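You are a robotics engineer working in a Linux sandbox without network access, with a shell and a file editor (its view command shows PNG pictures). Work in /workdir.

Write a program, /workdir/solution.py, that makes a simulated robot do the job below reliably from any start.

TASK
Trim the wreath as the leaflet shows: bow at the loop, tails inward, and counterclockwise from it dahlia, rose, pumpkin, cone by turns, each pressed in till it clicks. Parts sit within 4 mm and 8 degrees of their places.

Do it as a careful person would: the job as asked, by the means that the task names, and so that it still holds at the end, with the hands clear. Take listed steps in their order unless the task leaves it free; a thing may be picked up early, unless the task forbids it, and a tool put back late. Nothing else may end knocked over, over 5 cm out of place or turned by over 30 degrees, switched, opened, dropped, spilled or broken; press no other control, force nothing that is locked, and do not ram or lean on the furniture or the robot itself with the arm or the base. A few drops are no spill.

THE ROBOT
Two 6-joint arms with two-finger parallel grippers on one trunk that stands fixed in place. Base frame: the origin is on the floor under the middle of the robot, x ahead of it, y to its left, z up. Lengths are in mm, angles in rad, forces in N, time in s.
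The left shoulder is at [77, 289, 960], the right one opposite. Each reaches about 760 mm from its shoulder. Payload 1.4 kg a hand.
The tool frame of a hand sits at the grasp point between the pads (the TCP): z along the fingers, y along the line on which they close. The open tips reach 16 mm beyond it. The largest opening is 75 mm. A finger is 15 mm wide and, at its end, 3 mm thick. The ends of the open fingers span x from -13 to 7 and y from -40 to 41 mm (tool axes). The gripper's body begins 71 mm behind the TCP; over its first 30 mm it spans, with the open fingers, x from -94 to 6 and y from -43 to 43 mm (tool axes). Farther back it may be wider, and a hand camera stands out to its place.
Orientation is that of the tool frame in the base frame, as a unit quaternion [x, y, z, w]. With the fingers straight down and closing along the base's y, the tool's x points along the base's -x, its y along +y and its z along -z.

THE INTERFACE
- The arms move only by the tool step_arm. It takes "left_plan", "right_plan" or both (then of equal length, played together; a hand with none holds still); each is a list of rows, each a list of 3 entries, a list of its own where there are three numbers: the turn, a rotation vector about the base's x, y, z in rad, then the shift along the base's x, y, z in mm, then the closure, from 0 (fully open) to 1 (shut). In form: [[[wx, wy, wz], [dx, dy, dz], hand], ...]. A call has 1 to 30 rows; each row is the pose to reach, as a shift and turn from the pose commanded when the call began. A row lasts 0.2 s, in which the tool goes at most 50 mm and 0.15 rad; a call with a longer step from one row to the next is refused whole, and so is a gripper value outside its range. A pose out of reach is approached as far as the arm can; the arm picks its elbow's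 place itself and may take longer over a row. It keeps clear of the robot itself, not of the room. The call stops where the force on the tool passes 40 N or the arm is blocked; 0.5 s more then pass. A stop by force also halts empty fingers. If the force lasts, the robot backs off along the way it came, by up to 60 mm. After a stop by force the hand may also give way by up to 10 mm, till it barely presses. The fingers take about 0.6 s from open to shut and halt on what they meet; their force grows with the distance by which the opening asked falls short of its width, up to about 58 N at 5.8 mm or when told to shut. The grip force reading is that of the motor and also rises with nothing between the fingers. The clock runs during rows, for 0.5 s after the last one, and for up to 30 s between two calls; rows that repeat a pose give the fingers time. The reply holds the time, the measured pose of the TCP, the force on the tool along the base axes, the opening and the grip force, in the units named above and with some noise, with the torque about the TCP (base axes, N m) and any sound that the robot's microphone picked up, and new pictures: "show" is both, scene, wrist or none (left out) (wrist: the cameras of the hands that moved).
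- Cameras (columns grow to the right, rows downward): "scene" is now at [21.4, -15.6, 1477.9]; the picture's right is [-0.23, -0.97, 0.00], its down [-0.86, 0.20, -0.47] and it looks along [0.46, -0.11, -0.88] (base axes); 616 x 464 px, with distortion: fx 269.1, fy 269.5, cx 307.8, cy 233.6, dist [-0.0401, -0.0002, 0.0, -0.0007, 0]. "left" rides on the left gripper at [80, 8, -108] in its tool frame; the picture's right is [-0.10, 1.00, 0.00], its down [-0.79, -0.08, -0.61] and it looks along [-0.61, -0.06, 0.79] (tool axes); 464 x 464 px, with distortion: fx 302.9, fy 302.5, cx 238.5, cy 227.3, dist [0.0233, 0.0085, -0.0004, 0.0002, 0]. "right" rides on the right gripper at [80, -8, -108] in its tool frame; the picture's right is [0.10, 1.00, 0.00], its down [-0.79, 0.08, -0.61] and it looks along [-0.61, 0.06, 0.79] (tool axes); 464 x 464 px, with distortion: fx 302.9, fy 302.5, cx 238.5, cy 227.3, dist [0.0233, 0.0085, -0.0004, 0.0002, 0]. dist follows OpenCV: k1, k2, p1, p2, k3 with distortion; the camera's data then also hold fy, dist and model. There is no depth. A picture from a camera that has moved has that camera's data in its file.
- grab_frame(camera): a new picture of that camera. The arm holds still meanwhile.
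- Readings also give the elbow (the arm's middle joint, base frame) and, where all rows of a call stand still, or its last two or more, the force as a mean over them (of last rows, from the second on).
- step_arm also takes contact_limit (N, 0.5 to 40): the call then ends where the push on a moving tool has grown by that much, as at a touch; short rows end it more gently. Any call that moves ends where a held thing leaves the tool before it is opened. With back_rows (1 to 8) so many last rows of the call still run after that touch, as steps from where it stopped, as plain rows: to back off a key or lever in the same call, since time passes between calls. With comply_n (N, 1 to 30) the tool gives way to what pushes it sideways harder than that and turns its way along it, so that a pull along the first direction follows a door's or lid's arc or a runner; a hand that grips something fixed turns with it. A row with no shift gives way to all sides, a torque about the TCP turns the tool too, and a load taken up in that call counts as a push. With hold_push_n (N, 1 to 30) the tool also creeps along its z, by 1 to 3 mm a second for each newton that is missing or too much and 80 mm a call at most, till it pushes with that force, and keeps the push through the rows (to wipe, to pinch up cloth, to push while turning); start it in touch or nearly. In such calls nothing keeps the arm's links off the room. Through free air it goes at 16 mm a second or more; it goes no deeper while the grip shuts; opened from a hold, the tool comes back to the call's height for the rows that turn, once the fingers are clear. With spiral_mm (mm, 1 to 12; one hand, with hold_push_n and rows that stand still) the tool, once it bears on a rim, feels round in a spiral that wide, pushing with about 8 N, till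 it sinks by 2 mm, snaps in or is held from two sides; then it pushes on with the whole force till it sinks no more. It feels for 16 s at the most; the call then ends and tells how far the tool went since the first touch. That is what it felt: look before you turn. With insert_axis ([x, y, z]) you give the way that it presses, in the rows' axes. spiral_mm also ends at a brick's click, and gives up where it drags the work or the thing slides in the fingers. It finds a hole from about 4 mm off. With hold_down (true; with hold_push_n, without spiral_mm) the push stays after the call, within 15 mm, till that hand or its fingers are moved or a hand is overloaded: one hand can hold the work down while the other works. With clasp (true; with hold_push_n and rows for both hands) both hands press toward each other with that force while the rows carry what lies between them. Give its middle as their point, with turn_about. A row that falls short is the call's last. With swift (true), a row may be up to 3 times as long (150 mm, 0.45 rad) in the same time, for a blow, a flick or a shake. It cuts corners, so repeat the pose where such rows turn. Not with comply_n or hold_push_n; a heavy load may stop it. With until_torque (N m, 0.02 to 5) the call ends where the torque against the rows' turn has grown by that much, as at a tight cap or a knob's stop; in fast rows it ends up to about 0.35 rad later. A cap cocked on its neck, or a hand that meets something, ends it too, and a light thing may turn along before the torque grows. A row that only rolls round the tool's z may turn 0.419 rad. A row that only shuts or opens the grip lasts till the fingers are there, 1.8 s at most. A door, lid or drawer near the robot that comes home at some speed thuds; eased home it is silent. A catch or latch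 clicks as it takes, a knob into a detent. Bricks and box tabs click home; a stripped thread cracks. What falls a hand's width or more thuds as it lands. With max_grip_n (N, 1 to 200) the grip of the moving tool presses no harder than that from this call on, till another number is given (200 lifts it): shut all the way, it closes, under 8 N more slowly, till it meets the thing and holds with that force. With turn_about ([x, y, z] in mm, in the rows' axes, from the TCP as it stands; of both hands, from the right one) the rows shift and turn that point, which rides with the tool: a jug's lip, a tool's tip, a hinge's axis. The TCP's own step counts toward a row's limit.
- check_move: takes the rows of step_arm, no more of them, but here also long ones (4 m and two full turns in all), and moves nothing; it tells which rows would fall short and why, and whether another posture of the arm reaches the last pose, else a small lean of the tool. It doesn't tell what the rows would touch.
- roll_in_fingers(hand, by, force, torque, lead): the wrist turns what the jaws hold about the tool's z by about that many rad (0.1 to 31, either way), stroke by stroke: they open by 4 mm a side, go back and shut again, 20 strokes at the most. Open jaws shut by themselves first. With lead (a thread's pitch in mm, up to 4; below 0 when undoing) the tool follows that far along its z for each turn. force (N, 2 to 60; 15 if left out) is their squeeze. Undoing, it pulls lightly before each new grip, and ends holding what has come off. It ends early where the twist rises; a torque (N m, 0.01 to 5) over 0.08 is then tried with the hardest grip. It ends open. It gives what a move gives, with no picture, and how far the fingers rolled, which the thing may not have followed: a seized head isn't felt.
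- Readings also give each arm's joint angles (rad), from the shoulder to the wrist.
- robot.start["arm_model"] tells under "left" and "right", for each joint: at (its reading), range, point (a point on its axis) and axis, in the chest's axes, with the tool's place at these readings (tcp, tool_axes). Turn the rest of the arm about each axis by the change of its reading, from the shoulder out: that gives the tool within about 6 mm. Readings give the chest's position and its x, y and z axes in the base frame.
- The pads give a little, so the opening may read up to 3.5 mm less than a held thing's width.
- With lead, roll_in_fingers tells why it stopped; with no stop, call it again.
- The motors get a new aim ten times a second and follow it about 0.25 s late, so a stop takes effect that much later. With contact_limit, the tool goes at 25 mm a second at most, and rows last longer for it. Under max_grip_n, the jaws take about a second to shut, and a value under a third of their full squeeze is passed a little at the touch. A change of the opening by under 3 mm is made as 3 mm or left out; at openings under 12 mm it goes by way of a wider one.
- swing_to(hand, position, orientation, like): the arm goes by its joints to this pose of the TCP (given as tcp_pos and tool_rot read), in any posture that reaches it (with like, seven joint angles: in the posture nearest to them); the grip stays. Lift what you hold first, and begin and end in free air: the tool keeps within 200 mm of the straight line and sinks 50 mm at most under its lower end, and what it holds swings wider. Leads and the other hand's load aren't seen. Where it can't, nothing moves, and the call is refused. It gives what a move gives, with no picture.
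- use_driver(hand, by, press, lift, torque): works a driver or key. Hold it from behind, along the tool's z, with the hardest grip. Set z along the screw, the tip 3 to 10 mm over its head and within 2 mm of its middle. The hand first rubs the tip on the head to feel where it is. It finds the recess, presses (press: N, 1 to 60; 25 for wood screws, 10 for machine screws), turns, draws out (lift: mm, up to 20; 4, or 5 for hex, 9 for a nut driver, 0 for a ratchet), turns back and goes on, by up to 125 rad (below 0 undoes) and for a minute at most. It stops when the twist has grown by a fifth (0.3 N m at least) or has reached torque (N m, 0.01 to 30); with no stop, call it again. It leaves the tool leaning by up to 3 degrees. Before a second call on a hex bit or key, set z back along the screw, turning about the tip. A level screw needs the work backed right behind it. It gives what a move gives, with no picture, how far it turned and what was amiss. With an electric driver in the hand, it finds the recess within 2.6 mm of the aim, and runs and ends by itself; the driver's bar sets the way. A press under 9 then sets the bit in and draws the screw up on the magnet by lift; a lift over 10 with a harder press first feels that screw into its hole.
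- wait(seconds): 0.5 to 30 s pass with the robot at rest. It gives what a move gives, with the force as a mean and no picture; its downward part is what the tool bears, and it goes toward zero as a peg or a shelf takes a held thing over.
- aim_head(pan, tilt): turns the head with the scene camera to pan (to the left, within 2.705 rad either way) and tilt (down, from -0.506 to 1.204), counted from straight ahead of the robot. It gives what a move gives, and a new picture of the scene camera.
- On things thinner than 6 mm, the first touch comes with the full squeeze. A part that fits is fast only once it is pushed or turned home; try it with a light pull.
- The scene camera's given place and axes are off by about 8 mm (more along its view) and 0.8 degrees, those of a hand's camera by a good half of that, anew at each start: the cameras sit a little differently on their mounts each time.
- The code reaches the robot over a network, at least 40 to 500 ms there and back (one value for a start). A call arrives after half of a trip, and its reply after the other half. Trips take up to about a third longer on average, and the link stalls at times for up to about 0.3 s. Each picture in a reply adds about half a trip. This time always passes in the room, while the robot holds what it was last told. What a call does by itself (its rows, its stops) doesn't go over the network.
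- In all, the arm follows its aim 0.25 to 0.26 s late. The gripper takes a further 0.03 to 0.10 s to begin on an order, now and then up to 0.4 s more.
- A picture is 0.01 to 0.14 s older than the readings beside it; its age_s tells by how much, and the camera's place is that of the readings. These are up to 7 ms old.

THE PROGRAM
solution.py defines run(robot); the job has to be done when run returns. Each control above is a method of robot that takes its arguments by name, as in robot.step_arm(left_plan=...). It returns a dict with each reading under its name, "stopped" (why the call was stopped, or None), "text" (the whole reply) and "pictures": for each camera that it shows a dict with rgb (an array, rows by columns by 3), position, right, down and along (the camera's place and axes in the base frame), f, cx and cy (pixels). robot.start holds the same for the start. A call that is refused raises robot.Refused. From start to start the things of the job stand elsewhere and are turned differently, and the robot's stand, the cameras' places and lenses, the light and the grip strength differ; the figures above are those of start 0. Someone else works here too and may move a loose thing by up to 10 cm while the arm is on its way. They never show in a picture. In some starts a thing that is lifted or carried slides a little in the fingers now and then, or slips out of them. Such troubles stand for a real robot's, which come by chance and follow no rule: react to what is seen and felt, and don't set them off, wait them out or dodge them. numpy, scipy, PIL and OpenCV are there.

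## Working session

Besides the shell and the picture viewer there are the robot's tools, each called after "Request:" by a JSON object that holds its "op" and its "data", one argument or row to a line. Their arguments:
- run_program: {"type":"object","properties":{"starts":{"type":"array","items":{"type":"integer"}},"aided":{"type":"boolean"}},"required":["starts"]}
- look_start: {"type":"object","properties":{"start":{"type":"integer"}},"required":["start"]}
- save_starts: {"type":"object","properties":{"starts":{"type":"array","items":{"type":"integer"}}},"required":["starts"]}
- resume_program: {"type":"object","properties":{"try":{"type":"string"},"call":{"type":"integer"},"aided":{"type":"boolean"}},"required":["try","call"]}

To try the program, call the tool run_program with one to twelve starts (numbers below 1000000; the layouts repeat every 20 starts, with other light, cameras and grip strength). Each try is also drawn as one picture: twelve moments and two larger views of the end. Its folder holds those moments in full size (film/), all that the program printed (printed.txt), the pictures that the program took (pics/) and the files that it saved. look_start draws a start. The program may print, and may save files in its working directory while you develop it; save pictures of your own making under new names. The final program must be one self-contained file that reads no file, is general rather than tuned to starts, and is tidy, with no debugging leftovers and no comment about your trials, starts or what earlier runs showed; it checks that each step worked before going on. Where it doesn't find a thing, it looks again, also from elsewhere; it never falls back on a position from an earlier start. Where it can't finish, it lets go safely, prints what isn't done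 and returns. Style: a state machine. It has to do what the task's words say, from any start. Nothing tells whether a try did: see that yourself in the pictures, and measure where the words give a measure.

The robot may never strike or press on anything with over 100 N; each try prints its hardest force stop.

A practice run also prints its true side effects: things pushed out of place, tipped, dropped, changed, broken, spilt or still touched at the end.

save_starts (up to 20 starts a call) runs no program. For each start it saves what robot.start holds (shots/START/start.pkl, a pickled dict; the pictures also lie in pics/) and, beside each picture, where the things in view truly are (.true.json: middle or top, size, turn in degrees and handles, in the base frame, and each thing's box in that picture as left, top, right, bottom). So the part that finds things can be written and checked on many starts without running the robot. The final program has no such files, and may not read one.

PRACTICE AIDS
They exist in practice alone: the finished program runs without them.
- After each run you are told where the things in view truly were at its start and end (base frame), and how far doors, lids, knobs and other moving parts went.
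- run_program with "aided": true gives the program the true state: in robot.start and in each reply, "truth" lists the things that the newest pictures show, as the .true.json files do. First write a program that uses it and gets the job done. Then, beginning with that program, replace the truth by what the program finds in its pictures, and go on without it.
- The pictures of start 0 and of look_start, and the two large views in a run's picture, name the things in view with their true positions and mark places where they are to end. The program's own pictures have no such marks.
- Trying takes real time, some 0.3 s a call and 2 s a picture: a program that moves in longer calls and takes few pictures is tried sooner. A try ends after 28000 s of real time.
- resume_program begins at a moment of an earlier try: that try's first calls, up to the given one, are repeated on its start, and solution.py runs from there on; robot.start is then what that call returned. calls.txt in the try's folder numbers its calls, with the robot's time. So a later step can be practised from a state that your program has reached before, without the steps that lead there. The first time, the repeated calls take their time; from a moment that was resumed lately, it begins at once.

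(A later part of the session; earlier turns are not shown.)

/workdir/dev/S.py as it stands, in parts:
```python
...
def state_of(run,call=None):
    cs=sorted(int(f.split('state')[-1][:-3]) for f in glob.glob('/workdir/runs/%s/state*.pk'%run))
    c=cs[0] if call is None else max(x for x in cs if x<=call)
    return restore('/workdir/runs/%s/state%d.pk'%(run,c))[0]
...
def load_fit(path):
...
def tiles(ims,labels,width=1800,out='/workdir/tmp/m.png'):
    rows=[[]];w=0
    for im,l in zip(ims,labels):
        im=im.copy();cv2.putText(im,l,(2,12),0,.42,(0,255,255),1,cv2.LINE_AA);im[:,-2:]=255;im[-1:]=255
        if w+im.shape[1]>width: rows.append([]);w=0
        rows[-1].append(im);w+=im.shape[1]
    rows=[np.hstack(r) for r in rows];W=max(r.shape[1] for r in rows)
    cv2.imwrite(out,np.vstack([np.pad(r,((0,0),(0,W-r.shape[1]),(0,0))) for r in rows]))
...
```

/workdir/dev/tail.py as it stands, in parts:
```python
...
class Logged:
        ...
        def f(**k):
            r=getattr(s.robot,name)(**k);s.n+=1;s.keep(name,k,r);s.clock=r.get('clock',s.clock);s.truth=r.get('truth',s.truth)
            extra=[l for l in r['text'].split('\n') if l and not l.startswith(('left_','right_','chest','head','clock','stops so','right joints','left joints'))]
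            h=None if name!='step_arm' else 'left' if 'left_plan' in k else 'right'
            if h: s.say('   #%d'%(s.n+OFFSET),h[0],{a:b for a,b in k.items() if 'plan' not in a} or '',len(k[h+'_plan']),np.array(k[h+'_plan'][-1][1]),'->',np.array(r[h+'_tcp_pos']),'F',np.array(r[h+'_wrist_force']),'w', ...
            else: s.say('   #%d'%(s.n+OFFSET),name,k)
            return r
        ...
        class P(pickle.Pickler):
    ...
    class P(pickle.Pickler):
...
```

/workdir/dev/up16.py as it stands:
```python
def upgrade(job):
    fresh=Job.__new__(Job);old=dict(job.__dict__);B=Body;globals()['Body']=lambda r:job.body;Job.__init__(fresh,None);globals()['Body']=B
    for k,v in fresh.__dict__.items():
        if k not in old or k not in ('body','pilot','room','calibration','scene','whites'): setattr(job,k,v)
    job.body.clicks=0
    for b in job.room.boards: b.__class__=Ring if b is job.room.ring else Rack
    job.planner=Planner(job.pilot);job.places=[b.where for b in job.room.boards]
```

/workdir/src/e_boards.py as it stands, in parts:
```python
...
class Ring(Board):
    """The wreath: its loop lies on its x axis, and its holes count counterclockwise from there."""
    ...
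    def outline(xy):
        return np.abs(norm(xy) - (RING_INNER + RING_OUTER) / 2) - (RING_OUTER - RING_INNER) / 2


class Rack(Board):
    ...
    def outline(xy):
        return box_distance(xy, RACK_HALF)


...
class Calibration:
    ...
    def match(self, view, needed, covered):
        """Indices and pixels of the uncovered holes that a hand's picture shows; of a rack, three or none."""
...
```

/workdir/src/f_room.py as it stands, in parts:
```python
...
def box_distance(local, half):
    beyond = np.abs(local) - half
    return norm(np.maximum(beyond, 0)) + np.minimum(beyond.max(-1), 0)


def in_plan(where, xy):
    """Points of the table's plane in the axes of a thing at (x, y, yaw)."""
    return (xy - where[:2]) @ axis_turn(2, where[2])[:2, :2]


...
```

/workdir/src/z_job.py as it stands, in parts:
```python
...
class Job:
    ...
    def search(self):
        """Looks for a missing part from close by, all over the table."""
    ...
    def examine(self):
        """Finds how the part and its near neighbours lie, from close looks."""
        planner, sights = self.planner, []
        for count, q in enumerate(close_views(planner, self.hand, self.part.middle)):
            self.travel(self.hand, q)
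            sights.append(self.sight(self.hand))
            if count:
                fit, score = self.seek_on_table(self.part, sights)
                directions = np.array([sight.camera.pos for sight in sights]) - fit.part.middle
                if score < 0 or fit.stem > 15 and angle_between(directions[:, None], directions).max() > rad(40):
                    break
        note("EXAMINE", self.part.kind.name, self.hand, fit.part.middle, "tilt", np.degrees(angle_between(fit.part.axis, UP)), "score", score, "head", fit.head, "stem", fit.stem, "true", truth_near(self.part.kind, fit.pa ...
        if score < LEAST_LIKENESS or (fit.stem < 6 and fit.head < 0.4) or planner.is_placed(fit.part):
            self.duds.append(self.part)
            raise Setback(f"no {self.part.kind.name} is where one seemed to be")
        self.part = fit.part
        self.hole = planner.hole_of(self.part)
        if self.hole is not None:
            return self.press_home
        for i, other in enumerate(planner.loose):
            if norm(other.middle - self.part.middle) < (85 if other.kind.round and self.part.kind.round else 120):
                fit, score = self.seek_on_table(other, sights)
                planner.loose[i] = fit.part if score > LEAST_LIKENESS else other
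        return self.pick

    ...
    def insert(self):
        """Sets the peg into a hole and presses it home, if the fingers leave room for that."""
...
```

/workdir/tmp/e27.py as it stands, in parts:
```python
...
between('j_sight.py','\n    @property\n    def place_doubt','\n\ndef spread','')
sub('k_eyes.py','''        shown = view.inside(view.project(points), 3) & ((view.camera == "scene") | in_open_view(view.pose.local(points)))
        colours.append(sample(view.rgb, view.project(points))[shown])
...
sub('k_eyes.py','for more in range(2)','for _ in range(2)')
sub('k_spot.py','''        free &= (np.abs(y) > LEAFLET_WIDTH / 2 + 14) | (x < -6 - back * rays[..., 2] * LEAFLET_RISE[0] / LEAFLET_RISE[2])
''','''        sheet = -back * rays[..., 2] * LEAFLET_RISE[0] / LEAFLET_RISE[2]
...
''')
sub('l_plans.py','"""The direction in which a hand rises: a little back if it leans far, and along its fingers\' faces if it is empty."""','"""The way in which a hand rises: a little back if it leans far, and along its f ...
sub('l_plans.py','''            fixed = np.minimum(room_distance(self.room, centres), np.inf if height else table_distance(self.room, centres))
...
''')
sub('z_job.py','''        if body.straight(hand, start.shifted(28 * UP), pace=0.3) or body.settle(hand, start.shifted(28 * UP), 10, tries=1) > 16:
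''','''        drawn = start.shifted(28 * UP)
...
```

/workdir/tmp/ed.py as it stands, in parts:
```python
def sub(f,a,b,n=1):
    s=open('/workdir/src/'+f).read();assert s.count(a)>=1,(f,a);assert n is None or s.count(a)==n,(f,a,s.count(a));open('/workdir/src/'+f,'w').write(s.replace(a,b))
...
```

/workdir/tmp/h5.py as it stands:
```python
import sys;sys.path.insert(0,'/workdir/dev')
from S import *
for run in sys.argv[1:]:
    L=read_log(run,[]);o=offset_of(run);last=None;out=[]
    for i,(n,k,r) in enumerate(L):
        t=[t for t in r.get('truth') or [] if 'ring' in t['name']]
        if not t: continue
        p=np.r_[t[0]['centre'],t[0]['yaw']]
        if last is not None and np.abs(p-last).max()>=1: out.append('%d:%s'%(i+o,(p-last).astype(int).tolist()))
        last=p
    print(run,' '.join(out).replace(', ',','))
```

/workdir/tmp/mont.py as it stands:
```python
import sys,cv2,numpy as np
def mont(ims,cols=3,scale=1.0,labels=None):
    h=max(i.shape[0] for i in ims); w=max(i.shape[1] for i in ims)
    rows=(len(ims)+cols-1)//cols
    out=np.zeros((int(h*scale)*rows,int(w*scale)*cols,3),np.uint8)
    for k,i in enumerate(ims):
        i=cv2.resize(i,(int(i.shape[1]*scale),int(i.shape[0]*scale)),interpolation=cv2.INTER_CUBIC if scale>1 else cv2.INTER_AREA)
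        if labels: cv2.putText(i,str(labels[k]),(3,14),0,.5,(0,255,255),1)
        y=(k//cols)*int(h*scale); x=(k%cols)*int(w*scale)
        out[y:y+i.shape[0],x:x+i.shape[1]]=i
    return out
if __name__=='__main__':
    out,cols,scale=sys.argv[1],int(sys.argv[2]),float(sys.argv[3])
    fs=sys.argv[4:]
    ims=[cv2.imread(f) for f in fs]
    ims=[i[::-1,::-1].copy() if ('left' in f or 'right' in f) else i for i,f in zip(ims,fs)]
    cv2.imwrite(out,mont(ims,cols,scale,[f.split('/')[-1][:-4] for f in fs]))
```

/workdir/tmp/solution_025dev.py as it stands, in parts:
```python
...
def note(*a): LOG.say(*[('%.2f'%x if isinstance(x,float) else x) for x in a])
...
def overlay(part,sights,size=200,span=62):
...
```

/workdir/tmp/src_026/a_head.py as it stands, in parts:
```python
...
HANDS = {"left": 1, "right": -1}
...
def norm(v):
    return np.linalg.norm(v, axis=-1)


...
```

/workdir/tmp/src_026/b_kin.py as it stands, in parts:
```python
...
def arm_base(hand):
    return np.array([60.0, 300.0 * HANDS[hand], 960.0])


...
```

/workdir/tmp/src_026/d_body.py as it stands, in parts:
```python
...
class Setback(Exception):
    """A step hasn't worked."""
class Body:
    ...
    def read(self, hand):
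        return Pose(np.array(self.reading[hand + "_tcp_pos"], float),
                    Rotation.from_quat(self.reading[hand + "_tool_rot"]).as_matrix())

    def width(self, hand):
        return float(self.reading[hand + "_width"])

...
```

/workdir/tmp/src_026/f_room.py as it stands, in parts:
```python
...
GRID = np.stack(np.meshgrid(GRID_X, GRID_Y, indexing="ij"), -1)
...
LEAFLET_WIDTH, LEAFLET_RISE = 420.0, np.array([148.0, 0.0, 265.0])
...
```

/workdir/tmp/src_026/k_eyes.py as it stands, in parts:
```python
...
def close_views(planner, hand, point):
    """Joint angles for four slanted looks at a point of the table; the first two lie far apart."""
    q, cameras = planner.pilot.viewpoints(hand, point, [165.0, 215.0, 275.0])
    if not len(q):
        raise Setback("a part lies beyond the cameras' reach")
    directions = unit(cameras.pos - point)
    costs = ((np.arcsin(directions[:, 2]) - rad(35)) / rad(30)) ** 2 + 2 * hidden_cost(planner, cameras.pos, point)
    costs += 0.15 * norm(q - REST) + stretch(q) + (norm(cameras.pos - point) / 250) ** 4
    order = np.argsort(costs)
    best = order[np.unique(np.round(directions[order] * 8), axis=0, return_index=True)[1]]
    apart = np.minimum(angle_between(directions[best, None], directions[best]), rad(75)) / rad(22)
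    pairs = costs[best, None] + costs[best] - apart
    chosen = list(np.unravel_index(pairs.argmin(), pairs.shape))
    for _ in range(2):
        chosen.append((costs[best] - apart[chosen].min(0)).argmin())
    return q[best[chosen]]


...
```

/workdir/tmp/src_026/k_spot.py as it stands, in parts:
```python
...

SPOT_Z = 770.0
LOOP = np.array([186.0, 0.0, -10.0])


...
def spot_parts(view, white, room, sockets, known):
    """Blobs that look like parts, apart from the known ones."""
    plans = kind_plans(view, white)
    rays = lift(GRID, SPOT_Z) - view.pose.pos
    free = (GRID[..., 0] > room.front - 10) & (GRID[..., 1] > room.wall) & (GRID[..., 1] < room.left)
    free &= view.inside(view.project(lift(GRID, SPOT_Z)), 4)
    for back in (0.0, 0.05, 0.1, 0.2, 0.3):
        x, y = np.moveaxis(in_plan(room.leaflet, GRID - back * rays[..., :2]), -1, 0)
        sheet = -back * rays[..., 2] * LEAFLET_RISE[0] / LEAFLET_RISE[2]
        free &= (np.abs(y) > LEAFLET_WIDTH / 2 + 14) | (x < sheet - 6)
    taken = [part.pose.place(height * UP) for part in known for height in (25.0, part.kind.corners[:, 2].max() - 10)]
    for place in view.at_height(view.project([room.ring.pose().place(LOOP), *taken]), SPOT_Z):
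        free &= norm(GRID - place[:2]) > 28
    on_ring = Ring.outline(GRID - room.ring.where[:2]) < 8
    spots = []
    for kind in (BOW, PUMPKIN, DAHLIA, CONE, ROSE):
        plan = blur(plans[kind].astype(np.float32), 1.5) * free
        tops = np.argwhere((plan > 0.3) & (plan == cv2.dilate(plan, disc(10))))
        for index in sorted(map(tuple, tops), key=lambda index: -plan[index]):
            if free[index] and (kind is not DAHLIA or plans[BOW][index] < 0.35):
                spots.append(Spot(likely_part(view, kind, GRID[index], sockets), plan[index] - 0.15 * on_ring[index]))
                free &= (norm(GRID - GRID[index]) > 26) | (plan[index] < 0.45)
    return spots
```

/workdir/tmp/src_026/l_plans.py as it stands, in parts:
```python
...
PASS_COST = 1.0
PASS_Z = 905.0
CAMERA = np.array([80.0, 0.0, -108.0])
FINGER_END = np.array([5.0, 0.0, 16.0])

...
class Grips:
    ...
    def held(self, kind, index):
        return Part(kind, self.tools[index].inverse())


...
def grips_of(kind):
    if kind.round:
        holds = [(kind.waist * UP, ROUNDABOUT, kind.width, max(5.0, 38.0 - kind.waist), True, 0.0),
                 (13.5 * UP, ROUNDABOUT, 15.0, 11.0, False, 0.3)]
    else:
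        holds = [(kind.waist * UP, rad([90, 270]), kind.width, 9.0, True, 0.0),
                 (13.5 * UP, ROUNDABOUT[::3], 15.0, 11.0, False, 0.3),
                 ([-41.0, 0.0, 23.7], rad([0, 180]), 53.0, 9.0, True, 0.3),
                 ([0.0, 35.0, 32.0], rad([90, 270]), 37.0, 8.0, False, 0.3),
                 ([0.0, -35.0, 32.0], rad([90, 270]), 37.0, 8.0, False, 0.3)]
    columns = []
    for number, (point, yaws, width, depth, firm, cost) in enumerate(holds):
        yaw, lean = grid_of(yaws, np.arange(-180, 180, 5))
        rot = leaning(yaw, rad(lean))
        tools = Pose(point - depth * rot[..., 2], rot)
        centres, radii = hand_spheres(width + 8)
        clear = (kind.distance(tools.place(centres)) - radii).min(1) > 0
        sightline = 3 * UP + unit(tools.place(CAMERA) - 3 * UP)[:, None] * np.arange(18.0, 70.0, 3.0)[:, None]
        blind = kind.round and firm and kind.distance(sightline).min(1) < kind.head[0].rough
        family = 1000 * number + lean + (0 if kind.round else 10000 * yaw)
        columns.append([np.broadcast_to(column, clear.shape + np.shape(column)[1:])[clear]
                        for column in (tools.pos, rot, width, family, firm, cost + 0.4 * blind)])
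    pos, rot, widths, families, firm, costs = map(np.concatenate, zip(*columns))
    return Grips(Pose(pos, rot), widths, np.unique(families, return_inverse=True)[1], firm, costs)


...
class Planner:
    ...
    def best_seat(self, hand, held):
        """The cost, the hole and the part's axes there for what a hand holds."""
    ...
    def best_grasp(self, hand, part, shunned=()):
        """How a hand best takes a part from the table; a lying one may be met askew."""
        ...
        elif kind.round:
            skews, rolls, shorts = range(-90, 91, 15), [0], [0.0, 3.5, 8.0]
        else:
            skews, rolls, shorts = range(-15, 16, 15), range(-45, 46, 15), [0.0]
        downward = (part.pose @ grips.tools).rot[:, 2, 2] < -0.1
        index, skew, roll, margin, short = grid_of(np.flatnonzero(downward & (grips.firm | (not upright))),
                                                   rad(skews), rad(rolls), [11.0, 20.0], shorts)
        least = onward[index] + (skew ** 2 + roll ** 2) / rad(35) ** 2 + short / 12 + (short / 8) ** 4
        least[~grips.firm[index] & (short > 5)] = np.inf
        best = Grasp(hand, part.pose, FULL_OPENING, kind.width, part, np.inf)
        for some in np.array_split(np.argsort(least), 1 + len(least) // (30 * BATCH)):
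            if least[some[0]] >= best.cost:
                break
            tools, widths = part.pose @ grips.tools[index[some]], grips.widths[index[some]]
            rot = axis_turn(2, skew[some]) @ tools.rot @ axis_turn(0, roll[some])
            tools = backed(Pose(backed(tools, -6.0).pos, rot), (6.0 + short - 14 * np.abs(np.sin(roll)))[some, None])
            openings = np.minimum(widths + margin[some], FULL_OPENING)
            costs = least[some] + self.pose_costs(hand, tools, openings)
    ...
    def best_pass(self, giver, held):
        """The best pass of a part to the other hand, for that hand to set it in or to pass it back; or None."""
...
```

View /workdir/tmp/m.png

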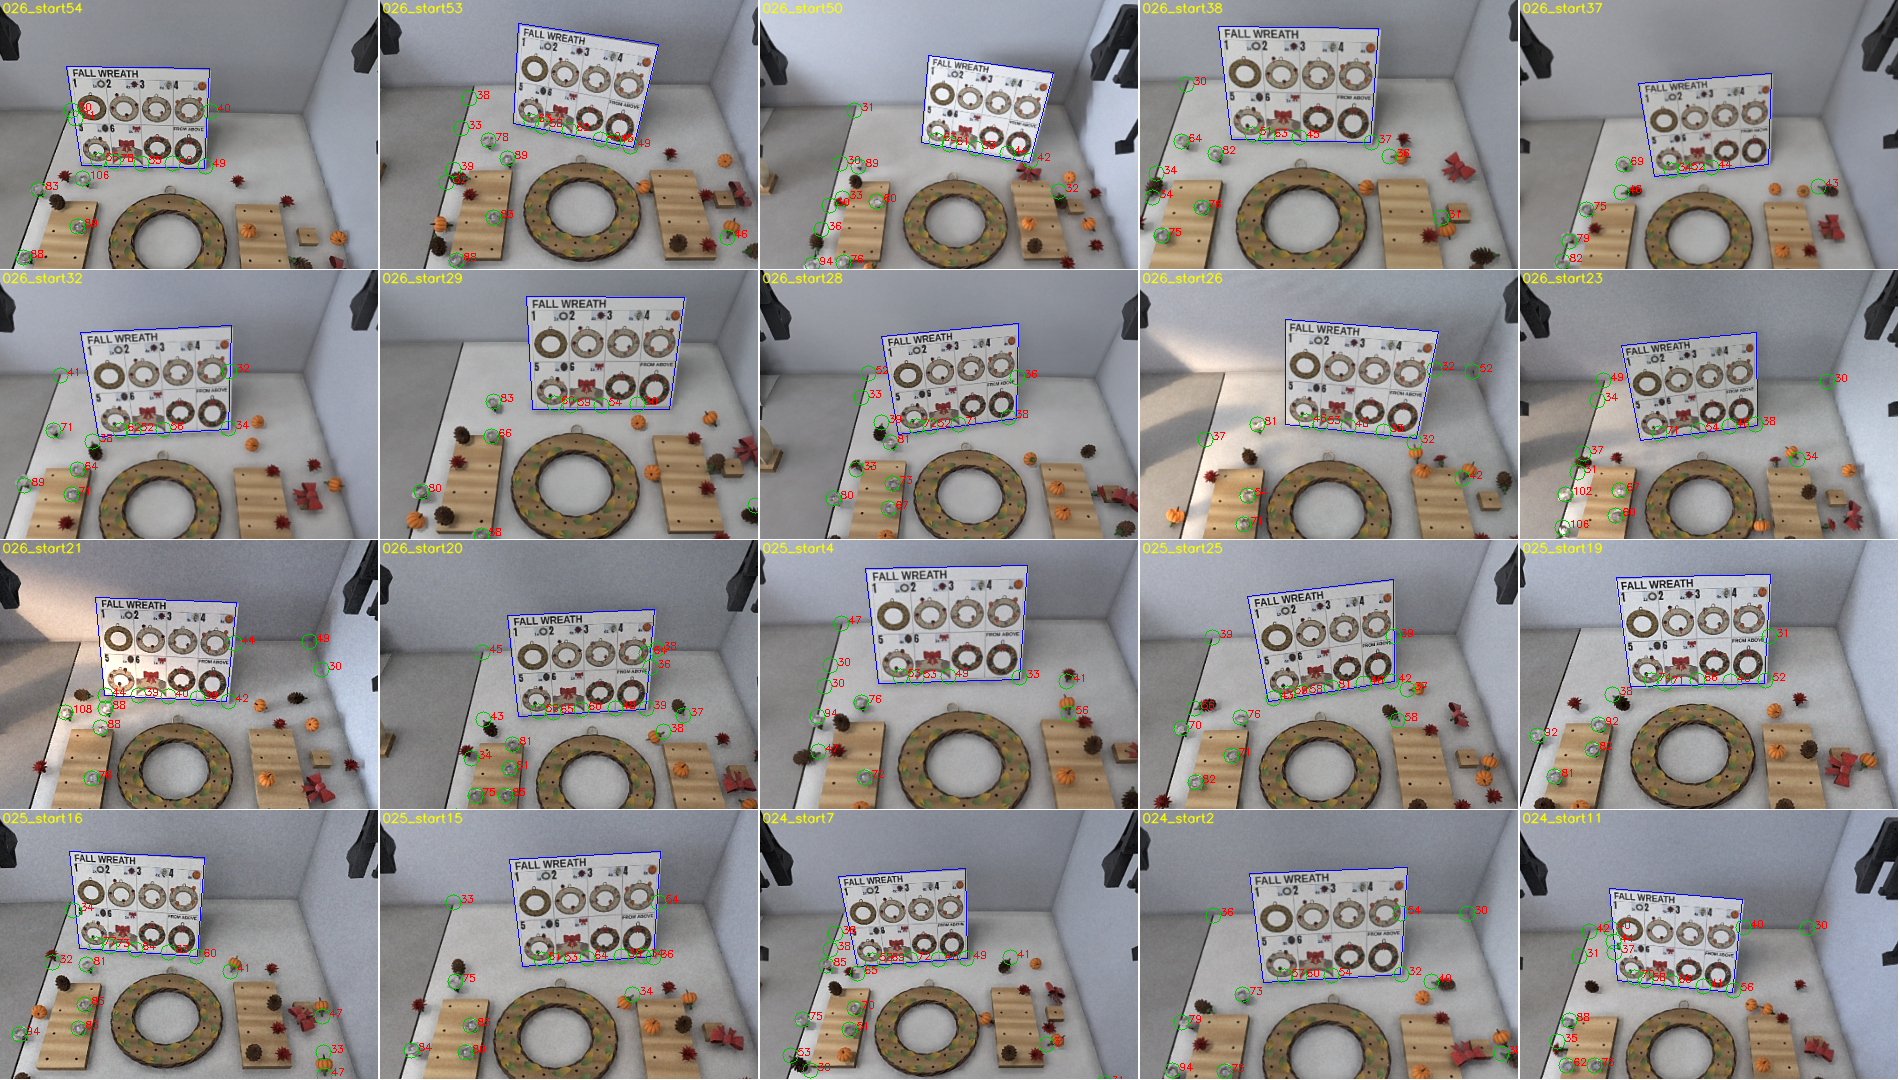

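```bash
cd /workdir && python3 - <<'E'
import sys; sys.path.insert(0,'tmp')
from ed import sub, between
sub('k_spot.py','''    on_ring = Ring.outline(GRID - room.ring.where[:2]) < 8
''','''    free &= np.minimum(*(norm(GRID - arm_base(hand)[:2]) for hand in HANDS)) < LONGEST_REACH
    doubts = (0.15 * (Ring.outline(GRID - room.ring.where[:2]) < 8)
              + 0.25 * (box_distance(in_plan(room.leaflet, GRID) - [150, 0], [150, LEAFLET_WIDTH / 2]) < 25))
''')
sub('k_spot.py','plan[index] - 0.15 * on_ring[index]','plan[index] - doubts[index]')
sub('k_spot.py','SPOT_Z = 770.0\n','SPOT_Z = 770.0\nLONGEST_REACH = 780.0\n')
sub('k_eyes.py','''        raise Setback("a part lies beyond the cameras' reach")
''','''        return q
''')
sub('k_eyes.py','"""Joint angles for four slanted looks at a point of the table; the first two lie far apart."""','"""Joint angles for four slanted looks at a point of the table, if any reach it; the first two lie far apart."""')
sub('z_job.py','''        planner, sights = self.planner, []
''','''        planner, sights, fit, score = self.planner, [], None, -np.inf
''')
sub('z_job.py','''        note("EXAMINE", self.part''','''        if fit: note("EXAMINE", self.part''')
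sub('l_plans.py','''        least[~grips.firm[index] & (short > 5)] = np.inf
''','''        least += (grips.widths[index] == STEM_WIDTH) * (STEM_RISK + short / 2)
''')
sub('l_plans.py','ROUNDABOUT, 15.0, 11.0','ROUNDABOUT, STEM_WIDTH, 11.0')
sub('l_plans.py','ROUNDABOUT[::3], 15.0, 11.0','ROUNDABOUT[::3], STEM_WIDTH, 11.0')
sub('l_plans.py','PASS_Z = 905.0\n','PASS_Z = 905.0\nSTEM_WIDTH, STEM_RISK = 15.0, 1.5\n')
E
cat dev/bench.py; cat > tmp/g2.py <<'E'
import sys,re; sys.path.insert(0,'dev')
from S import *
for p in sorted(glob.glob('runs/02[456]*/dev.txt')):
    run=p.split('/')[1]
    if run in('026_start29','026_start53'): continue
    c=None
    for l in open(p):
        if l.startswith('== pick'): c=int(re.search(r'#(\d+)',l)[1])
        if l.startswith('GRASP') and re.search(r'open (26|35)',l):
            job=state_of(run,c);P=job.planner;g=min((P.best_grasp(h,job.part,job.missed) for h in HANDS),key=lambda g:g.cost)
            h=g.hand;job.body.reading[h+'_width']=g.width;s='';held=g.held
            for k in range(4):
                seat=P.best_seat(h,held)[0] if job.body.width(h)>20 else np.inf
                if seat<1.5: break
                o=P.best_pass(h,held)
                if o is None or o[1].cost+1>seat: break
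                h=o[1].hand;held=o[1].held;job.body.reading[h+'_width']=o[1].width;s+=' >%s%.0f(%.1f)'%(h[0],o[1].width,o[1].cost)
            print(run,c,job.part.kind.name,'was',l.split()[3],'now %s %.2f w%.0f open %.0f'%(g.hand[0],g.cost,g.width,g.opening),(g.held.axis*10).round(),s,'seat %.1f'%seat,flush=True)
E
python3 tmp/g2.py
```

```text
"bench.py KIND[,KIND] RUN...: plans the whole handling offline, with noise"
import sys;sys.path.insert(0,'/workdir/dev')
from S import *
import re
rng=np.random.default_rng(int(os.environ.get('SEED',0)))
def chain(job,part):
    pl,body=job.planner,job.body;t0=time.time()
    for h in HANDS: job.pilot.loads[h]=None;body.reading[h+'_width']=75.
    hand=min(HANDS,key=lambda h:norm(part.middle-arm_base(h)));g=pl.best_grasp(hand,part)
    if g.cost>1.5: g=min(g,pl.best_grasp(OTHER[hand],part),key=lambda e:e.cost)
    out='G%s%.1f w%.0f'%(g.hand[0],g.cost,g.width);n=0
    if not np.isfinite(g.cost): return out+' FAIL',9
    while True:
        hand=g.hand;held=g.held.nudged(rng.normal(size=6)*[.025,.025,.025,1,.5,1]);job.pilot.loads={hand:held,OTHER[hand]:None};body.reading[hand+'_width']=g.width;body.reading[OTHER[hand]+'_width']=75.
        cost=pl.best_seat(hand,held)[0]+(0 if g.width>0.7*held.kind.width else np.inf)
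        if cost>1.5 and n<5:
            ho=pl.best_pass(hand,held)
            if ho is not None and ho[1].cost+PASS_COST<cost: g=ho[1];n+=1;out+=' P%.1f w%.0f'%(g.cost,g.width);continue
        return out+' seat %.1f'%cost+(' LAY' if cost>=6 else '')+' (%.0fs)'%(time.time()-t0),n+5*(cost>=6)
def rest(kind,xy,tilt,az):
    rot=axis_turn(2,az)@axis_turn(1,rad(tilt));z=TABLE_Z-(kind.corners@rot[2]).min()+.3
    return Part(kind,Pose(lift(xy-kind.waist*rot[:2,2],z),rot))
for run in sys.argv[2:]:
    T=open('/workdir/runs/%s/dev.txt'%run).read();job=state_of(run)
    if run[:3]=='016': upgrade16(job)
    for kind in [k for k in KINDS if k.name in sys.argv[1]]:
        job.planner.loose=[];job.planner.filled={h for h,k in enumerate(HOLE_KINDS) if KINDS.index(k)<KINDS.index(kind)}
        if kind is BOW: parts=[state_of(run,int(re.findall(r'== pick #(\d+)',T)[0])).part]
        else:
            parts=[]
            for t in true_things(read_log(run,[])):
                if kind.name in t['name'] and t['tilt']>20:
                    for k in range(30):
                        p=rest(kind,np.array(t['centre'][:2],float),t['tilt'],rng.uniform(0,7));c=p.pose.place(kind.corners)
                        if min(room_distance(job.room,c).min(),table_distance(job.room,c).min())>-1.5: parts.append(p);break
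        for p in parts:
            out,n=chain(job,p);print(run,kind.name,p.middle[:2].round(),'t%.0f'%np.degrees(angle_between(p.axis,UP)),out,'<<<' if n>2 else '',flush=True)
            if kind.round: job.planner.filled.add(job.planner.free_holes(kind)[rng.integers(len(job.planner.free_holes(kind)))]) if len(job.planner.free_holes(kind))>1 else 0
print('mb',resource.getrusage(0).ru_maxrss>>10)
024_start17 603 pumpkin was 1.70 now r 3.20 w15 open 35 [ 0.  0. 10.]  >l41(0.3) seat 0.1
024_start2 760 cone was 1.65 now r 2.11 w41 open 52 [-9.  2. -4.]  seat 0.9
024_start2 817 cone was 2.41 now r 3.56 w41 open 52 [9. 2. 3.]  >l41(0.5) seat 0.2
024_start5 862 cone was 2.26 now l 2.51 w41 open 61 [-7. -5.  5.]  >r41(0.8) seat 0.1
024_start9 518 pumpkin was 1.77 now r 2.13 w41 open 61 [-5.  2.  9.]  >l41(0.3) seat 0.1
024_start9 1035 cone was 2.12 now r 2.81 w41 open 61 [-7.  5.  5.]  >l15(1.5) >r41(0.1) seat 0.1
025_start18 1042 pumpkin was 2.25 now r 3.07 w41 open 61 [ 9. -4.  1.]  >l41(1.0) seat 0.2
025_start25 1099 cone was 2.36 now l 2.66 w41 open 61 [-7. -5.  5.]  >r41(0.8) seat 0.0
025_start30 825 pumpkin was 1.66 now r 2.04 w41 open 52 [-2. -0. 10.]  >l41(0.2) seat 0.1
025_start30 916 cone was 2.23 now r 3.73 w15 open 26 [ 9. -0. -4.]  >l41(0.2) seat 0.0
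025_start30 1202 cone was 3.90 now r 5.48 w15 open 26 [ 9.  0. -3.]  >l41(0.5) seat 0.3
025_start33 1104 cone was 1.53 now l 1.64 w41 open 52 [10.  3.  2.]  >r41(0.6) seat 0.1
025_start34 841 pumpkin was 1.83 now r 2.74 w41 open 52 [2. 4. 9.]  >l41(0.2) seat 0.1
025_start9 1301 cone was 2.05 now r 2.78 w41 open 61 [-7.  5.  6.]  >l41(1.8) seat 0.4
026_start20 1040 cone was 1.49 now l 1.50 w41 open 61 [ 8.  0. -6.]  >r15(1.5) >l41(0.2) seat 0.0
026_start21 1348 cone was 1.99 now l 3.03 w41 open 61 [-5.  5.  7.]  >r41(0.2) seat 0.1
026_start21 1378 cone was 2.16 now l 2.99 w41 open 61 [-5.  5.  7.]  >r41(0.2) seat 0.1
026_start23 832 pumpkin was 2.10 now l 2.62 w41 open 52 [6. 2. 8.]  >r41(0.4) seat 0.2
026_start23 861 pumpkin was 1.82 now r 2.70 w41 open 52 [7. 2. 7.]  >l41(0.3) seat 0.1
026_start23 1010 pumpkin was 1.86 now r 2.47 w41 open 52 [6. 1. 8.]  >l41(0.2) seat 0.1
026_start26 1562 cone was 1.53 now l 1.57 w41 open 52 [10.  0. -1.]  >r41(0.3) seat 0.0
026_start32 897 pumpkin was 2.87 now r 3.01 w41 open 52 [-9. -4.  0.]  >l41(2.2) >r41(0.9) seat 0.5
026_start32 1110 cone was 1.54 now l 1.55 w41 open 61 [ 9. -0. -3.]  >r41(1.2) seat 0.4
026_start37 1110 cone was 1.84 now r 2.06 w41 open 61 [-9. -3.  2.]  >l15(1.5) >r41(0.2) seat 0.1
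026_start38 653 pumpkin was 2.22 now r 3.01 w41 open 61 [ 9. -4.  1.]  >l41(1.1) seat 0.2
026_start50 845 pumpkin was 1.66 now r 1.99 w41 open 61 [-2.  0. 10.]  >l41(0.2) seat 0.1
026_start50 931 cone was 2.32 now r 3.82 w15 open 35 [ 9.  0. -4.]  >l41(0.2) seat 0.0
026_start54 878 pumpkin was 1.93 now r 2.76 w41 open 52 [2. 4. 9.]  >l41(0.2) seat 0.1
```

```bash
cd /workdir && python3 - <<'E'
import sys; sys.path.insert(0,'tmp')
from ed import sub, between
sub('l_plans.py','''        least += (grips.widths[index] == STEM_WIDTH) * (STEM_RISK + short / 2)
''','''        by_stem = grips.widths[index] == STEM_WIDTH
        least, short = least + by_stem * (STEM_RISK + short / 4), short - 2.5 * by_stem
''')
E
cat src/m_insert.py; cat src/i_pilot.py; grep -n "def checkpoint" -A2 dev/tail.py
```

```text
# ---------------------------------------------------------------- putting a peg into its hole

MOST_LAG = 230.0


class Touch:
    """Brings a point of a tool down on a place and pushes there.

    The joints are soft: a push is made by aiming them beyond their place, and has to be taken back the same way.
    """

    def __init__(self, body, hand, point, rot, place):
        self.body, self.hand, self.point, self.rot, self.place = body, hand, point, rot, place
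        self.aim = None

    def offset(self):
        return self.body.tool(self.hand).place(self.point) - self.place

    def joints(self, xy, height):
        return self.body.models[self.hand].joints(Pose(self.place + lift(xy, height) - self.rot @ self.point, self.rot))

    def go(self, *path, pace=0.25):
        """Takes back any push and moves on through these joint angles."""
        path = path if self.aim is None else (self.body.q(self.hand), *path)
        start, self.aim = self.aim, None
        if self.body.follow(self.hand, path, pace=pace, rest=1, start=start):
            raise Setback(f"the {self.hand} hand was stopped at the ring")

    def push(self, force, sink):
        """Aims so much lower and pushes down lightly."""
        q, (*xy, height) = self.body.q(self.hand), self.offset()
        lower = q + self.joints(xy, height - sink) - self.joints(xy, height)
        aim = lower + force * joint_strain(self.hand, q, self.point, 0.0)
        self.body.follow(self.hand, [lower, aim], pace=0.12 + force / 100, rest=1, start=self.aim)
        self.aim = self.body.aim

    def stroke(self, force, slants):
        """A hard push with the least of these slants that the arm can give; tells why it was stopped, or None.

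        It eases off within the same call, as a call that ends far from its aim counts as a blocked arm.
        """
        q = self.body.q(self.hand)
        start = q if self.aim is None else self.aim
        forces, slants = grid_of(force * np.linspace(1, 0.5, 11), slants)
        aims = q + np.array([f * joint_strain(self.hand, q, self.point, slant) for f, slant in zip(forces, slants)])
        lags, swings = forward(self.hand, q)[0].gap(forward(self.hand, aims)[0])
        clear = own_gap(self.hand, aims, self.body.width(self.hand)) > 1
        best = np.r_[((lags < MOST_LAG) & (swings < 1.2) & (joint_room(aims) > -0.05) & clear)[:-1], True].argmax()
        shares = np.r_[np.arange(1, 13) / 12, 1, 1, np.arange(9, -1, -1) / 10]
        stopped = self.body.step(self.hand, start, start + np.outer(shares, aims[best] - start))
        note("PRESS", forces[best], "slant", slants[best], "lag", lags[best], self.offset(), self.body.force(self.hand))  #dev
        self.aim = self.body.aim
        return stopped

    def press(self, forces, slants, height):
        """Pushes harder and harder, then goes to a height; tells whether something clicked."""
        clicks, start = self.body.clicks, self.offset()
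        for force in forces:
            if self.stroke(force, slants) or self.body.clicks > clicks or norm((self.offset() - start)[:2]) > 8:
                break
        self.go(self.joints(start[:2], height), pace=0.5)
        return self.body.clicks > clicks


class Insertion(Touch):
    """Feels for a hole with the peg of a held part, keeping a map of where the hole may still be."""
    STEP = 0.25
    CAPTURE = 1.1

    def __init__(self, body, hand, held, rot, hole, deepest):
        super().__init__(body, hand, held.pose.pos, rot, hole)
        self.deepest = deepest
        self.touches = []
        self.places = square_grid(8.0, self.STEP)
        self.chances = sum(np.exp(-(norm(self.places) / width) ** 2 / 2) / width ** 3 for width in (1.3, 3.0))

    @property
    def surface(self):
        return np.median(self.touches) if self.touches else 0.0

    def depth(self):
        return self.surface - self.offset()[2]

    def hover(self, xy):
        height = self.surface + (2.5 if self.touches else 3.5)
        rise = [self.joints(self.offset()[:2], self.surface + 8)] if self.depth() > -6 else []
        self.go(*rise, self.joints(xy, self.surface + 8), self.joints(xy, height))
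        for attempt in range(3):
            if norm(self.offset()[:2] - xy) > 0.7 or self.offset()[2] > height + 2:
                self.go(self.joints(xy, height))

    def peck(self):
        """Sets the peg down where the hole most likely is and sinks it; tells whether it went in."""
        likely = blur(self.chances, 0.9 / self.STEP)
        onward = unit((self.place - arm_base(self.hand))[:2])
        self.hover(self.places[np.unravel_index(likely.argmax(), likely.shape)] - 0.5 * onward)
        before = self.offset()
        self.push(3.0, sink=4.0 - self.depth())
        for force in (4.5, 6.0):
            if self.depth() < 6 and (self.depth() > 2.5 or self.body.force(self.hand)[2] < 2.3):
                note("  partly", self.offset(), self.body.force(self.hand))  #dev
                self.push(force, sink=2.0)
        after = self.offset()
        note("PECK", before, after, "surface", self.surface, self.body.force(self.hand))  #dev
        if self.depth() > 5:
            self.go(self.joints(after[:2], -self.deepest - 1))
            note("  lowered", self.offset(), "of", self.deepest)  #dev
            if self.depth() > min(7.0, self.deepest - 3):
                return True
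        self.touches.append(after[2])
        slide = after[:2] - before[:2]
        along = np.clip((self.places - before[:2]) @ slide / (slide @ slide + 1e-6), 0, 1)
        passed = norm(self.places - before[:2] - along[..., None] * slide)
        self.chances *= 1 - 0.85 * np.exp(-(passed / self.CAPTURE) ** 2 / 1.4)
        return False

    def withdraw(self):
        self.go(*(self.joints(self.offset()[:2], height) for height in (10.0, 25.0)))
# ---------------------------------------------------------------- finding ways and viewpoints

REST = np.array([0.0, -0.25, 1.65, 0.2, np.pi / 2, 0.0])


def grid_of(*axes):
    return [values.ravel() for values in np.meshgrid(*axes, indexing="ij")]


def in_open_view(local):
    """Whether points in a hand camera's axes fall into the picture and clear of the open hand."""
    x, y = np.moveaxis(local[..., :2] / np.maximum(local[..., 2:], 1e-3), -1, 0)
    return (np.abs(x) < 0.68) & (y > -0.68) & ((y < -0.16) | ((np.abs(x) < 0.18) & (y < 0.3)))


class Pilot:
    """Moves the arms through the free air above the things on the table."""

    def __init__(self, body):
        self.body = body
        self.room = None
        self.loads = dict.fromkeys(HANDS)

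    def spheres(self, hand, q=None):
        q = self.body.q(hand) if q is None else q
        return arm_spheres(hand, q, self.body.models[hand].tool(q), self.body.width(hand), self.loads[hand])

    def air(self, hand, q, mind_other=True):
        """The room that an arm has at these joint angles."""
        if q.ndim > 1 and len(q) > 4 * BATCH:
            return np.concatenate([self.air(hand, some, mind_other) for some in np.array_split(q, 2)])
        centres, radii = self.spheres(hand, q)
        distance = np.minimum(centres[..., 2] - CLUTTER_Z, room_distance(self.room, centres))
        room = np.minimum((distance - radii).min(-1), own_gap(hand, q, self.body.width(hand), self.loads[hand]))
        if mind_other:
            room = np.minimum(room, sphere_gaps(centres, radii, *self.spheres(OTHER[hand])))
        return room

    def _free(self, hand, start, goal, margin):
        """Whether the straight way in joint space keeps the margin, or at least what its ends have."""
        shares = np.linspace(0, 1, 3 + int(np.abs(goal - start).max() / 0.045))[:, None]
        room = self.air(hand, start + shares * (goal - start))
        along = np.abs(goal - start).max() * shares[:, 0]
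        needed = np.minimum(room[0] + 40 * along, room[-1] + 40 * along[::-1]) - 2
        return (room >= np.minimum(needed, margin)).all()

    def way(self, hand, goal, margin=12.0):
        """The joint angles at the ends and corners of a free way to the goal, or None.

        Short steps into roomier air branch out from both ends, till two branches see each other.
        """
        trees = [[self.body.q(hand)]], [[goal]]
        pair, random = [tree[0] for tree in trees], np.random.default_rng(0)
        for attempt in range(240):
            if pair and self._free(hand, pair[0][-1], pair[1][-1], margin):
                return self._shortened(hand, pair[0] + pair[1][::-1], margin)
            mine, theirs = trees if attempt % 2 else trees[::-1]
            branch, pair = mine[int(len(mine) * random.uniform() ** 0.5)], None
            stops = branch[-1] + random.uniform(0.02, 0.35, (32, 1)) * random.normal(size=(32, 6))
            stops = np.clip(stops, JOINT_LOW + 0.02, JOINT_HIGH - 0.02)
            worth = np.minimum(self.air(hand, stops), 30.0 + attempt) - 25 * norm(stops - theirs[0][0])
            for stop in stops[np.argsort(-worth)[:3]]:
                roomy = self.air(hand, stop) > min(margin, self.air(hand, branch[-1]))
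                if roomy and self._free(hand, branch[-1], stop, margin):
                    mine.append(branch + [stop])
                    nearest = min(theirs, key=lambda other: norm(other[-1] - stop))
                    pair = [mine[-1], nearest] if attempt % 2 else [nearest, mine[-1]]
                    break
        return None

    def _shortened(self, hand, stops, margin):
        way, here = stops[:1], 0
        while here < len(stops) - 1:
            here = next(far for far in range(len(stops) - 1, here, -1)
                        if far == here + 1 or self._free(hand, stops[here], stops[far], margin))
            way.append(stops[here])
        return way

    def travel(self, hand, goal):
        """Goes to these joint angles; tells whether it got there."""
        if joint_room(goal) < -0.03 or self.air(hand, goal, mind_other=False) < -3:
            return False
        for within in (12.0, 25.0):
            way = self.way(hand, goal)
            if way is None or any(self.body.follow(hand, [b], start=a) for a, b in zip(way, way[1:])):
                return False
            self.body.still(hand)
            shift, swing = self.body.tool(hand).gap(self.body.models[hand].tool(goal))
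            if shift < within and swing < 0.09:
                return True
        return False

    def rest(self, hand):
        if np.abs(self.body.q(hand) - REST).max() < 0.06:
            return True
        return self.travel(hand, REST) if self.room else not self.body.follow(hand, [REST])

    def viewpoints(self, hand, target, distances, margin=12.0, mind_other=True):
        """Joint angles and camera poses from which the open hand's camera sees a point."""
        model = self.body.models[hand]
        swing, lean, roll, distance, drop = grid_of(rad(np.arange(-90, 91, 18)), rad(np.arange(-20, 81, 10)),
                                                    rad(np.arange(-90, 91, 30)), distances, [0.42, 0.2])
        rot = leaning(outward(hand, target) + swing, lean, roll)
        mount = model.mount()
        sight = unit(np.c_[0 * drop, -drop, 1 + 0 * drop]) * distance[:, None]
        tools = Pose(target - apply(rot, mount.place(sight)), rot)
        q = model.joints(tools)
        good = np.flatnonzero((joint_room(q) > 0.03) & (stretch(q) < 0.75) & (tools.pos[:, 2] > CLUTTER_Z))
        good = good[self.air(hand, q[good], mind_other=mind_other) > margin]
        return q[good], tools[good] @ mount
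20:def checkpoint(job,state):
21-    if os.path.exists('/workdir/STOP') or os.path.exists('STOP'): raise KeyboardInterrupt
22-    note('==',state.__name__,'#%d'%(LOG.n+OFFSET),'t',LOG.clock,'cpu %.0f'%time.process_time(),'mb',resource.getrusage(0).ru_maxrss>>10,time.strftime('%H:%M:%S'))
```

```bash
cd /workdir && for s in 21 50 54 38 28; do echo == $s; grep -v "   #" runs/026_start$s/dev.txt | grep -B5 "SETBACK" | grep -v "^==\|^--\|spots" | cut -c1-170; done; python3 tmp/h5.py $(ls runs | grep 026_) 2>&1 | tail -14 | cut -c1-200
```

```text
== 21
EXAMINE rose left [633.4 381.5 776.7] tilt 0.01 score 609.31 head 0.16 stem 59.01 true ([639.0, 378.0, 764.0], 0, -171.0)
GRASP left cost 0.20 [630.2 381.5 780.6] z [ 6.4  0.  -7.7] open 58.00 axis in hand [-6.4 -0.  -7.7]
  last look -220.67
SETBACK the rose is no longer there 
EXAMINE cone right [ 711.2 -359.8  758.8] tilt 81.67 score 2097.82 head 0.72 stem 74.22 true ([259.0, -227.0, 760.0], 96, -134.0)
GRASP right cost 2.24 [ 707.4 -356.5  765.6] z [ 4.4 -4.  -8.1] open 52.00 axis in hand [-7.9 -2.4 -5.6]
  last look 946.09
SETBACK the right hand didn't get through 
DONE 4 pecks 1 room 16.46 tip [ -0.5  -2.1 -14.2]
EXAMINE cone left [544.6  54.4 753.5] tilt 99.56 score 108.23 head 0.03 stem 37.95 true ([547.0, -30.0, 779.0], 0, -90.0)
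SETBACK no cone is where one seemed to be 
EXAMINE cone left [487.1 123.  757.1] tilt 93.42 score 441.79 head 0.12 stem 30.95 true ([448.0, 151.0, 779.0], 0, 147.0)
GRASP left cost 5.70 [481.7 116.9 767.3] z [ 4.2  4.6 -7.8] open 52.00 axis in hand [ 8.8  2.4 -4. ]
  last look -259.69
SETBACK the cone is no longer there 
EXAMINE cone left [484.6 120.  758.6] tilt 87.41 score -94.11 head 0.10 stem 24.37 true ([448.0, 151.0, 779.0], 0, 147.0)
SETBACK no cone is where one seemed to be 
EXAMINE cone left [410.  194.8 755.8] tilt 95.39 score -973.51 head 0.05 stem 31.95 true ([448.0, 151.0, 779.0], 0, 147.0)
SETBACK no cone is where one seemed to be 
EXAMINE cone left [730.7 354.  756.7] tilt 100.34 score 524.61 head 0.17 stem 107.12 true ([731.0, 348.0, 760.0], 96, -8.0)
GRASP left cost 1.99 [715.4 322.1 769.3] z [ 5.2  5.1 -6.9] open 35.00 axis in hand [-6.4 -0.   7.7]
  last look -762.05
SETBACK the cone is no longer there 
== 50
DONE 10 pecks 1 room 9.44 tip [  0.   -2.1 -14. ]
EXAMINE rose right [ 240.6 -256.5  777. ] tilt 0.00 score -490.74 head 0.12 stem 0.00 true ([382.0, -109.0, 768.0], 0, 138.0)
SETBACK no rose is where one seemed to be 
PECK [2.7 1.4 1.7] [ 4.1 -1.1 -1.4] surface -0.86 [-0.3  1.1  4.2]
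PECK [-2.1 -1.1  0.8] [-3.5 -0.5 -1.7] surface -0.95 [ 0.1 -0.4  3.3]
PECK [-0.8  2.   1.2] [-1.   0.6 -1.6] surface -1.05 [-0.2  0.2  4.3]
PECK [1.3 0.  3.2] [ 1.6 -0.9 -2.3] surface -1.23 [-1.5  1.6  4.7]
PECK [-1.5 -1.6  0.3] [-2.4 -1.8 -1.8] surface -1.41 [-0.3  0.3  6.4]
SETBACK the cone didn't find its hole 
PECK [-0.9  1.7  0.9] [-0.2  0.2 -1.2] surface -1.15 [0.3 0.8 3.6]
PECK [-0.8 -1.3  0.8] [ 1.  -2.4 -0.8] surface -1.18 [ 0.6 -0.6  5.8]
PECK [1.3 4.3 0.7] [ 0.5  3.6 -1.6] surface -1.15 [-3.6  2.   4.1]
PECK [-2.3 -0.4  0.9] [-2.4 -1.1 -1. ] surface -1.18 [-0.8  0.7  4.3]
PECK [2.3 1.4 0.7] [ 2.7  0.7 -1.2] surface -1.15 [ 0.1 -0.5  3.8]
SETBACK the cone didn't find its hole 
== 54
== 38
== 28
DONE 10 pecks 1 room 10.04 tip [  2.2   0.6 -13.7]
EXAMINE rose right [744.7 -34.6 753.8] tilt 56.66 score 334.03 head 0.34 stem 0.00 true ([545.0, 29.0, 768.0], 0, 44.0)
SETBACK no rose is where one seemed to be 
026_start20 135:[-1,0,0,0] 189:[0,-1,0,0] 419:[0,1,0,0] 478:[0,-1,0,0] 535:[0,2,0,0] 539:[-1,0,0,0] 603:[0,-1,0,0] 664:[-4,-1,0,-2] 846:[-1,-1,0,1] 847:[-1,-1,0,1] 1021:[0,0,0,-1] 1023:[-1,-1,0,0] 111
026_start21 138:[0,-1,0,0] 260:[1,0,0,0] 335:[-1,0,0,0] 599:[0,1,0,0] 600:[0,-1,0,0] 732:[-2,-2,0,-1] 792:[-1,-1,0,0] 893:[-1,1,0,1] 1253:[-1,0,0,0] 1454:[-1,-1,0,0]
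026_start23 301:[-1,-1,0,0] 302:[0,-1,0,1] 422:[-2,0,0,0] 423:[0,-1,0,0] 689:[-1,0,0,0] 992:[-1,-1,0,-1] 1480:[1,2,0,0] 1610:[-2,0,0,1] 1666:[0,1,0,0]
026_start26 210:[1,0,0,0] 212:[-1,-1,0,0] 334:[0,1,0,0] 506:[1,-1,0,0] 508:[-1,1,0,0] 1173:[-1,-1,0,0] 1288:[-1,0,0,0] 1388:[-1,0,0,0] 1543:[0,1,0,0] 1546:[0,1,0,0] 1634:[-1,0,0,0] 1699:[2,-2,0,1] 170
026_start28 720:[0,0,0,-1] 785:[-1,0,0,0] 854:[-2,1,0,1] 1079:[0,0,0,-1] 1266:[0,0,0,1] 1387:[0,0,0,-1] 1389:[0,0,0,1]
026_start29 1078:[1,0,0,0] 1368:[-1,0,0,0] 1369:[0,1,0,0] 1371:[0,0,0,-1] 5010:[-2,1,0,1] 5228:[-1,0,0,0] 5229:[-2,-2,0,0] 5232:[1,0,0,0] 5578:[0,1,0,0] 5579:[-1,0,0,0] 6347:[-1,0,0,0] 6374:[0,0,0,-1]
026_start32 141:[0,0,0,-1] 199:[0,0,0,1] 268:[-2,-2,0,-1] 270:[-1,-1,0,0] 565:[0,1,0,0] 677:[-1,0,0,0] 679:[0,-1,0,0] 745:[0,0,0,1] 880:[0,0,0,-1] 882:[-1,-1,0,0] 1024:[-1,-3,0,1] 1027:[1,1,0,0] 1181:
026_start37 275:[0,-1,0,0] 331:[0,1,0,0] 332:[1,0,0,-1] 519:[-1,0,0,0] 579:[0,1,0,0] 580:[0,-1,0,0] 645:[-1,0,0,0] 774:[-1,0,0,0] 775:[-2,-1,0,-1] 936:[-1,0,0,0] 937:[-2,1,0,1]
026_start38 251:[0,-1,0,0] 253:[-1,0,0,0] 372:[-1,0,0,0] 722:[0,1,0,0] 778:[-1,-1,0,-1] 872:[0,-1,0,1] 873:[-1,0,0,0] 1132:[1,-2,0,0] 1134:[0,1,0,0] 1275:[0,-1,0,0]
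026_start50 204:[0,-1,0,0] 261:[-1,0,0,0] 263:[1,0,0,0] 324:[-1,0,0,0] 449:[0,1,0,0] 513:[-1,0,0,0] 661:[0,-1,0,0] 795:[-1,0,0,1] 1017:[-1,0,0,0] 1088:[1,1,0,0]
026_start53 434:[-3,-2,0,0] 741:[-1,-1,0,0] 887:[-1,0,0,0] 1005:[-2,0,0,0] 1006:[0,0,0,1] 1073:[0,0,0,-1] 1075:[0,0,0,1] 1076:[1,1,0,0] 1158:[-1,0,0,0] 1340:[1,0,0,0]
026_start54 208:[0,-1,0,0] 271:[-1,-1,0,0] 272:[0,1,0,0] 567:[0,1,0,0] 643:[0,-1,0,0] 775:[-1,-1,0,0] 777:[0,0,0,-1] 860:[0,0,0,1] 951:[-1,1,0,0] 1023:[-1,0,0,0] 1144:[0,1,0,0] 1146:[0,0,0,-1] 1291:[-
```

```bash
cd /workdir && cat > tmp/f1.py <<'E'
import sys,re,copy; sys.path.insert(0,'dev')
from S import *
# real parts with weak evidence
ims=[];labs=[]
for p in sorted(glob.glob('runs/02[456]*/dev.txt')):
    run=p.split('/')[1]
    if run in('026_start29','026_start53'): continue
    T=open(p).read().split('\n');last=None
    for l in T:
        m=re.match(r'   #(\d+)',l)
        if m: last=int(m[1])
        if l.startswith('EXAMINE') and 'true (' in l:
            n=np.array(re.findall(r'-?\d+\.?\d*',l),float);pos=n[:3];score,head,stem=n[4:7];tr=n[7:10]
            if norm((pos-tr)[:2])<30 and (head<0.25 or score<450):
                f='/workdir/runs/%s/fits/%04d_0.pk'%(run,last)
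                kind,sights,a,k,fit,sc,truth=load_fit(f);ss=[]
                for s in sights[:2]:
                    s2=copy.copy(s);s2.image=np.dstack([s.maps[kind.colour]]*3)*1.3;ss.append(s2)
                ims.append(overlay(fit.part,sights[:2]+ss,size=118));labs.append('%s %d s%.0f h%.2f st%.0f'%(run,last,score,head,stem))
print(len(ims));tiles(ims[:36],labs,width=1900)
E
python3 tmp/f1.py
```

```text
12
```

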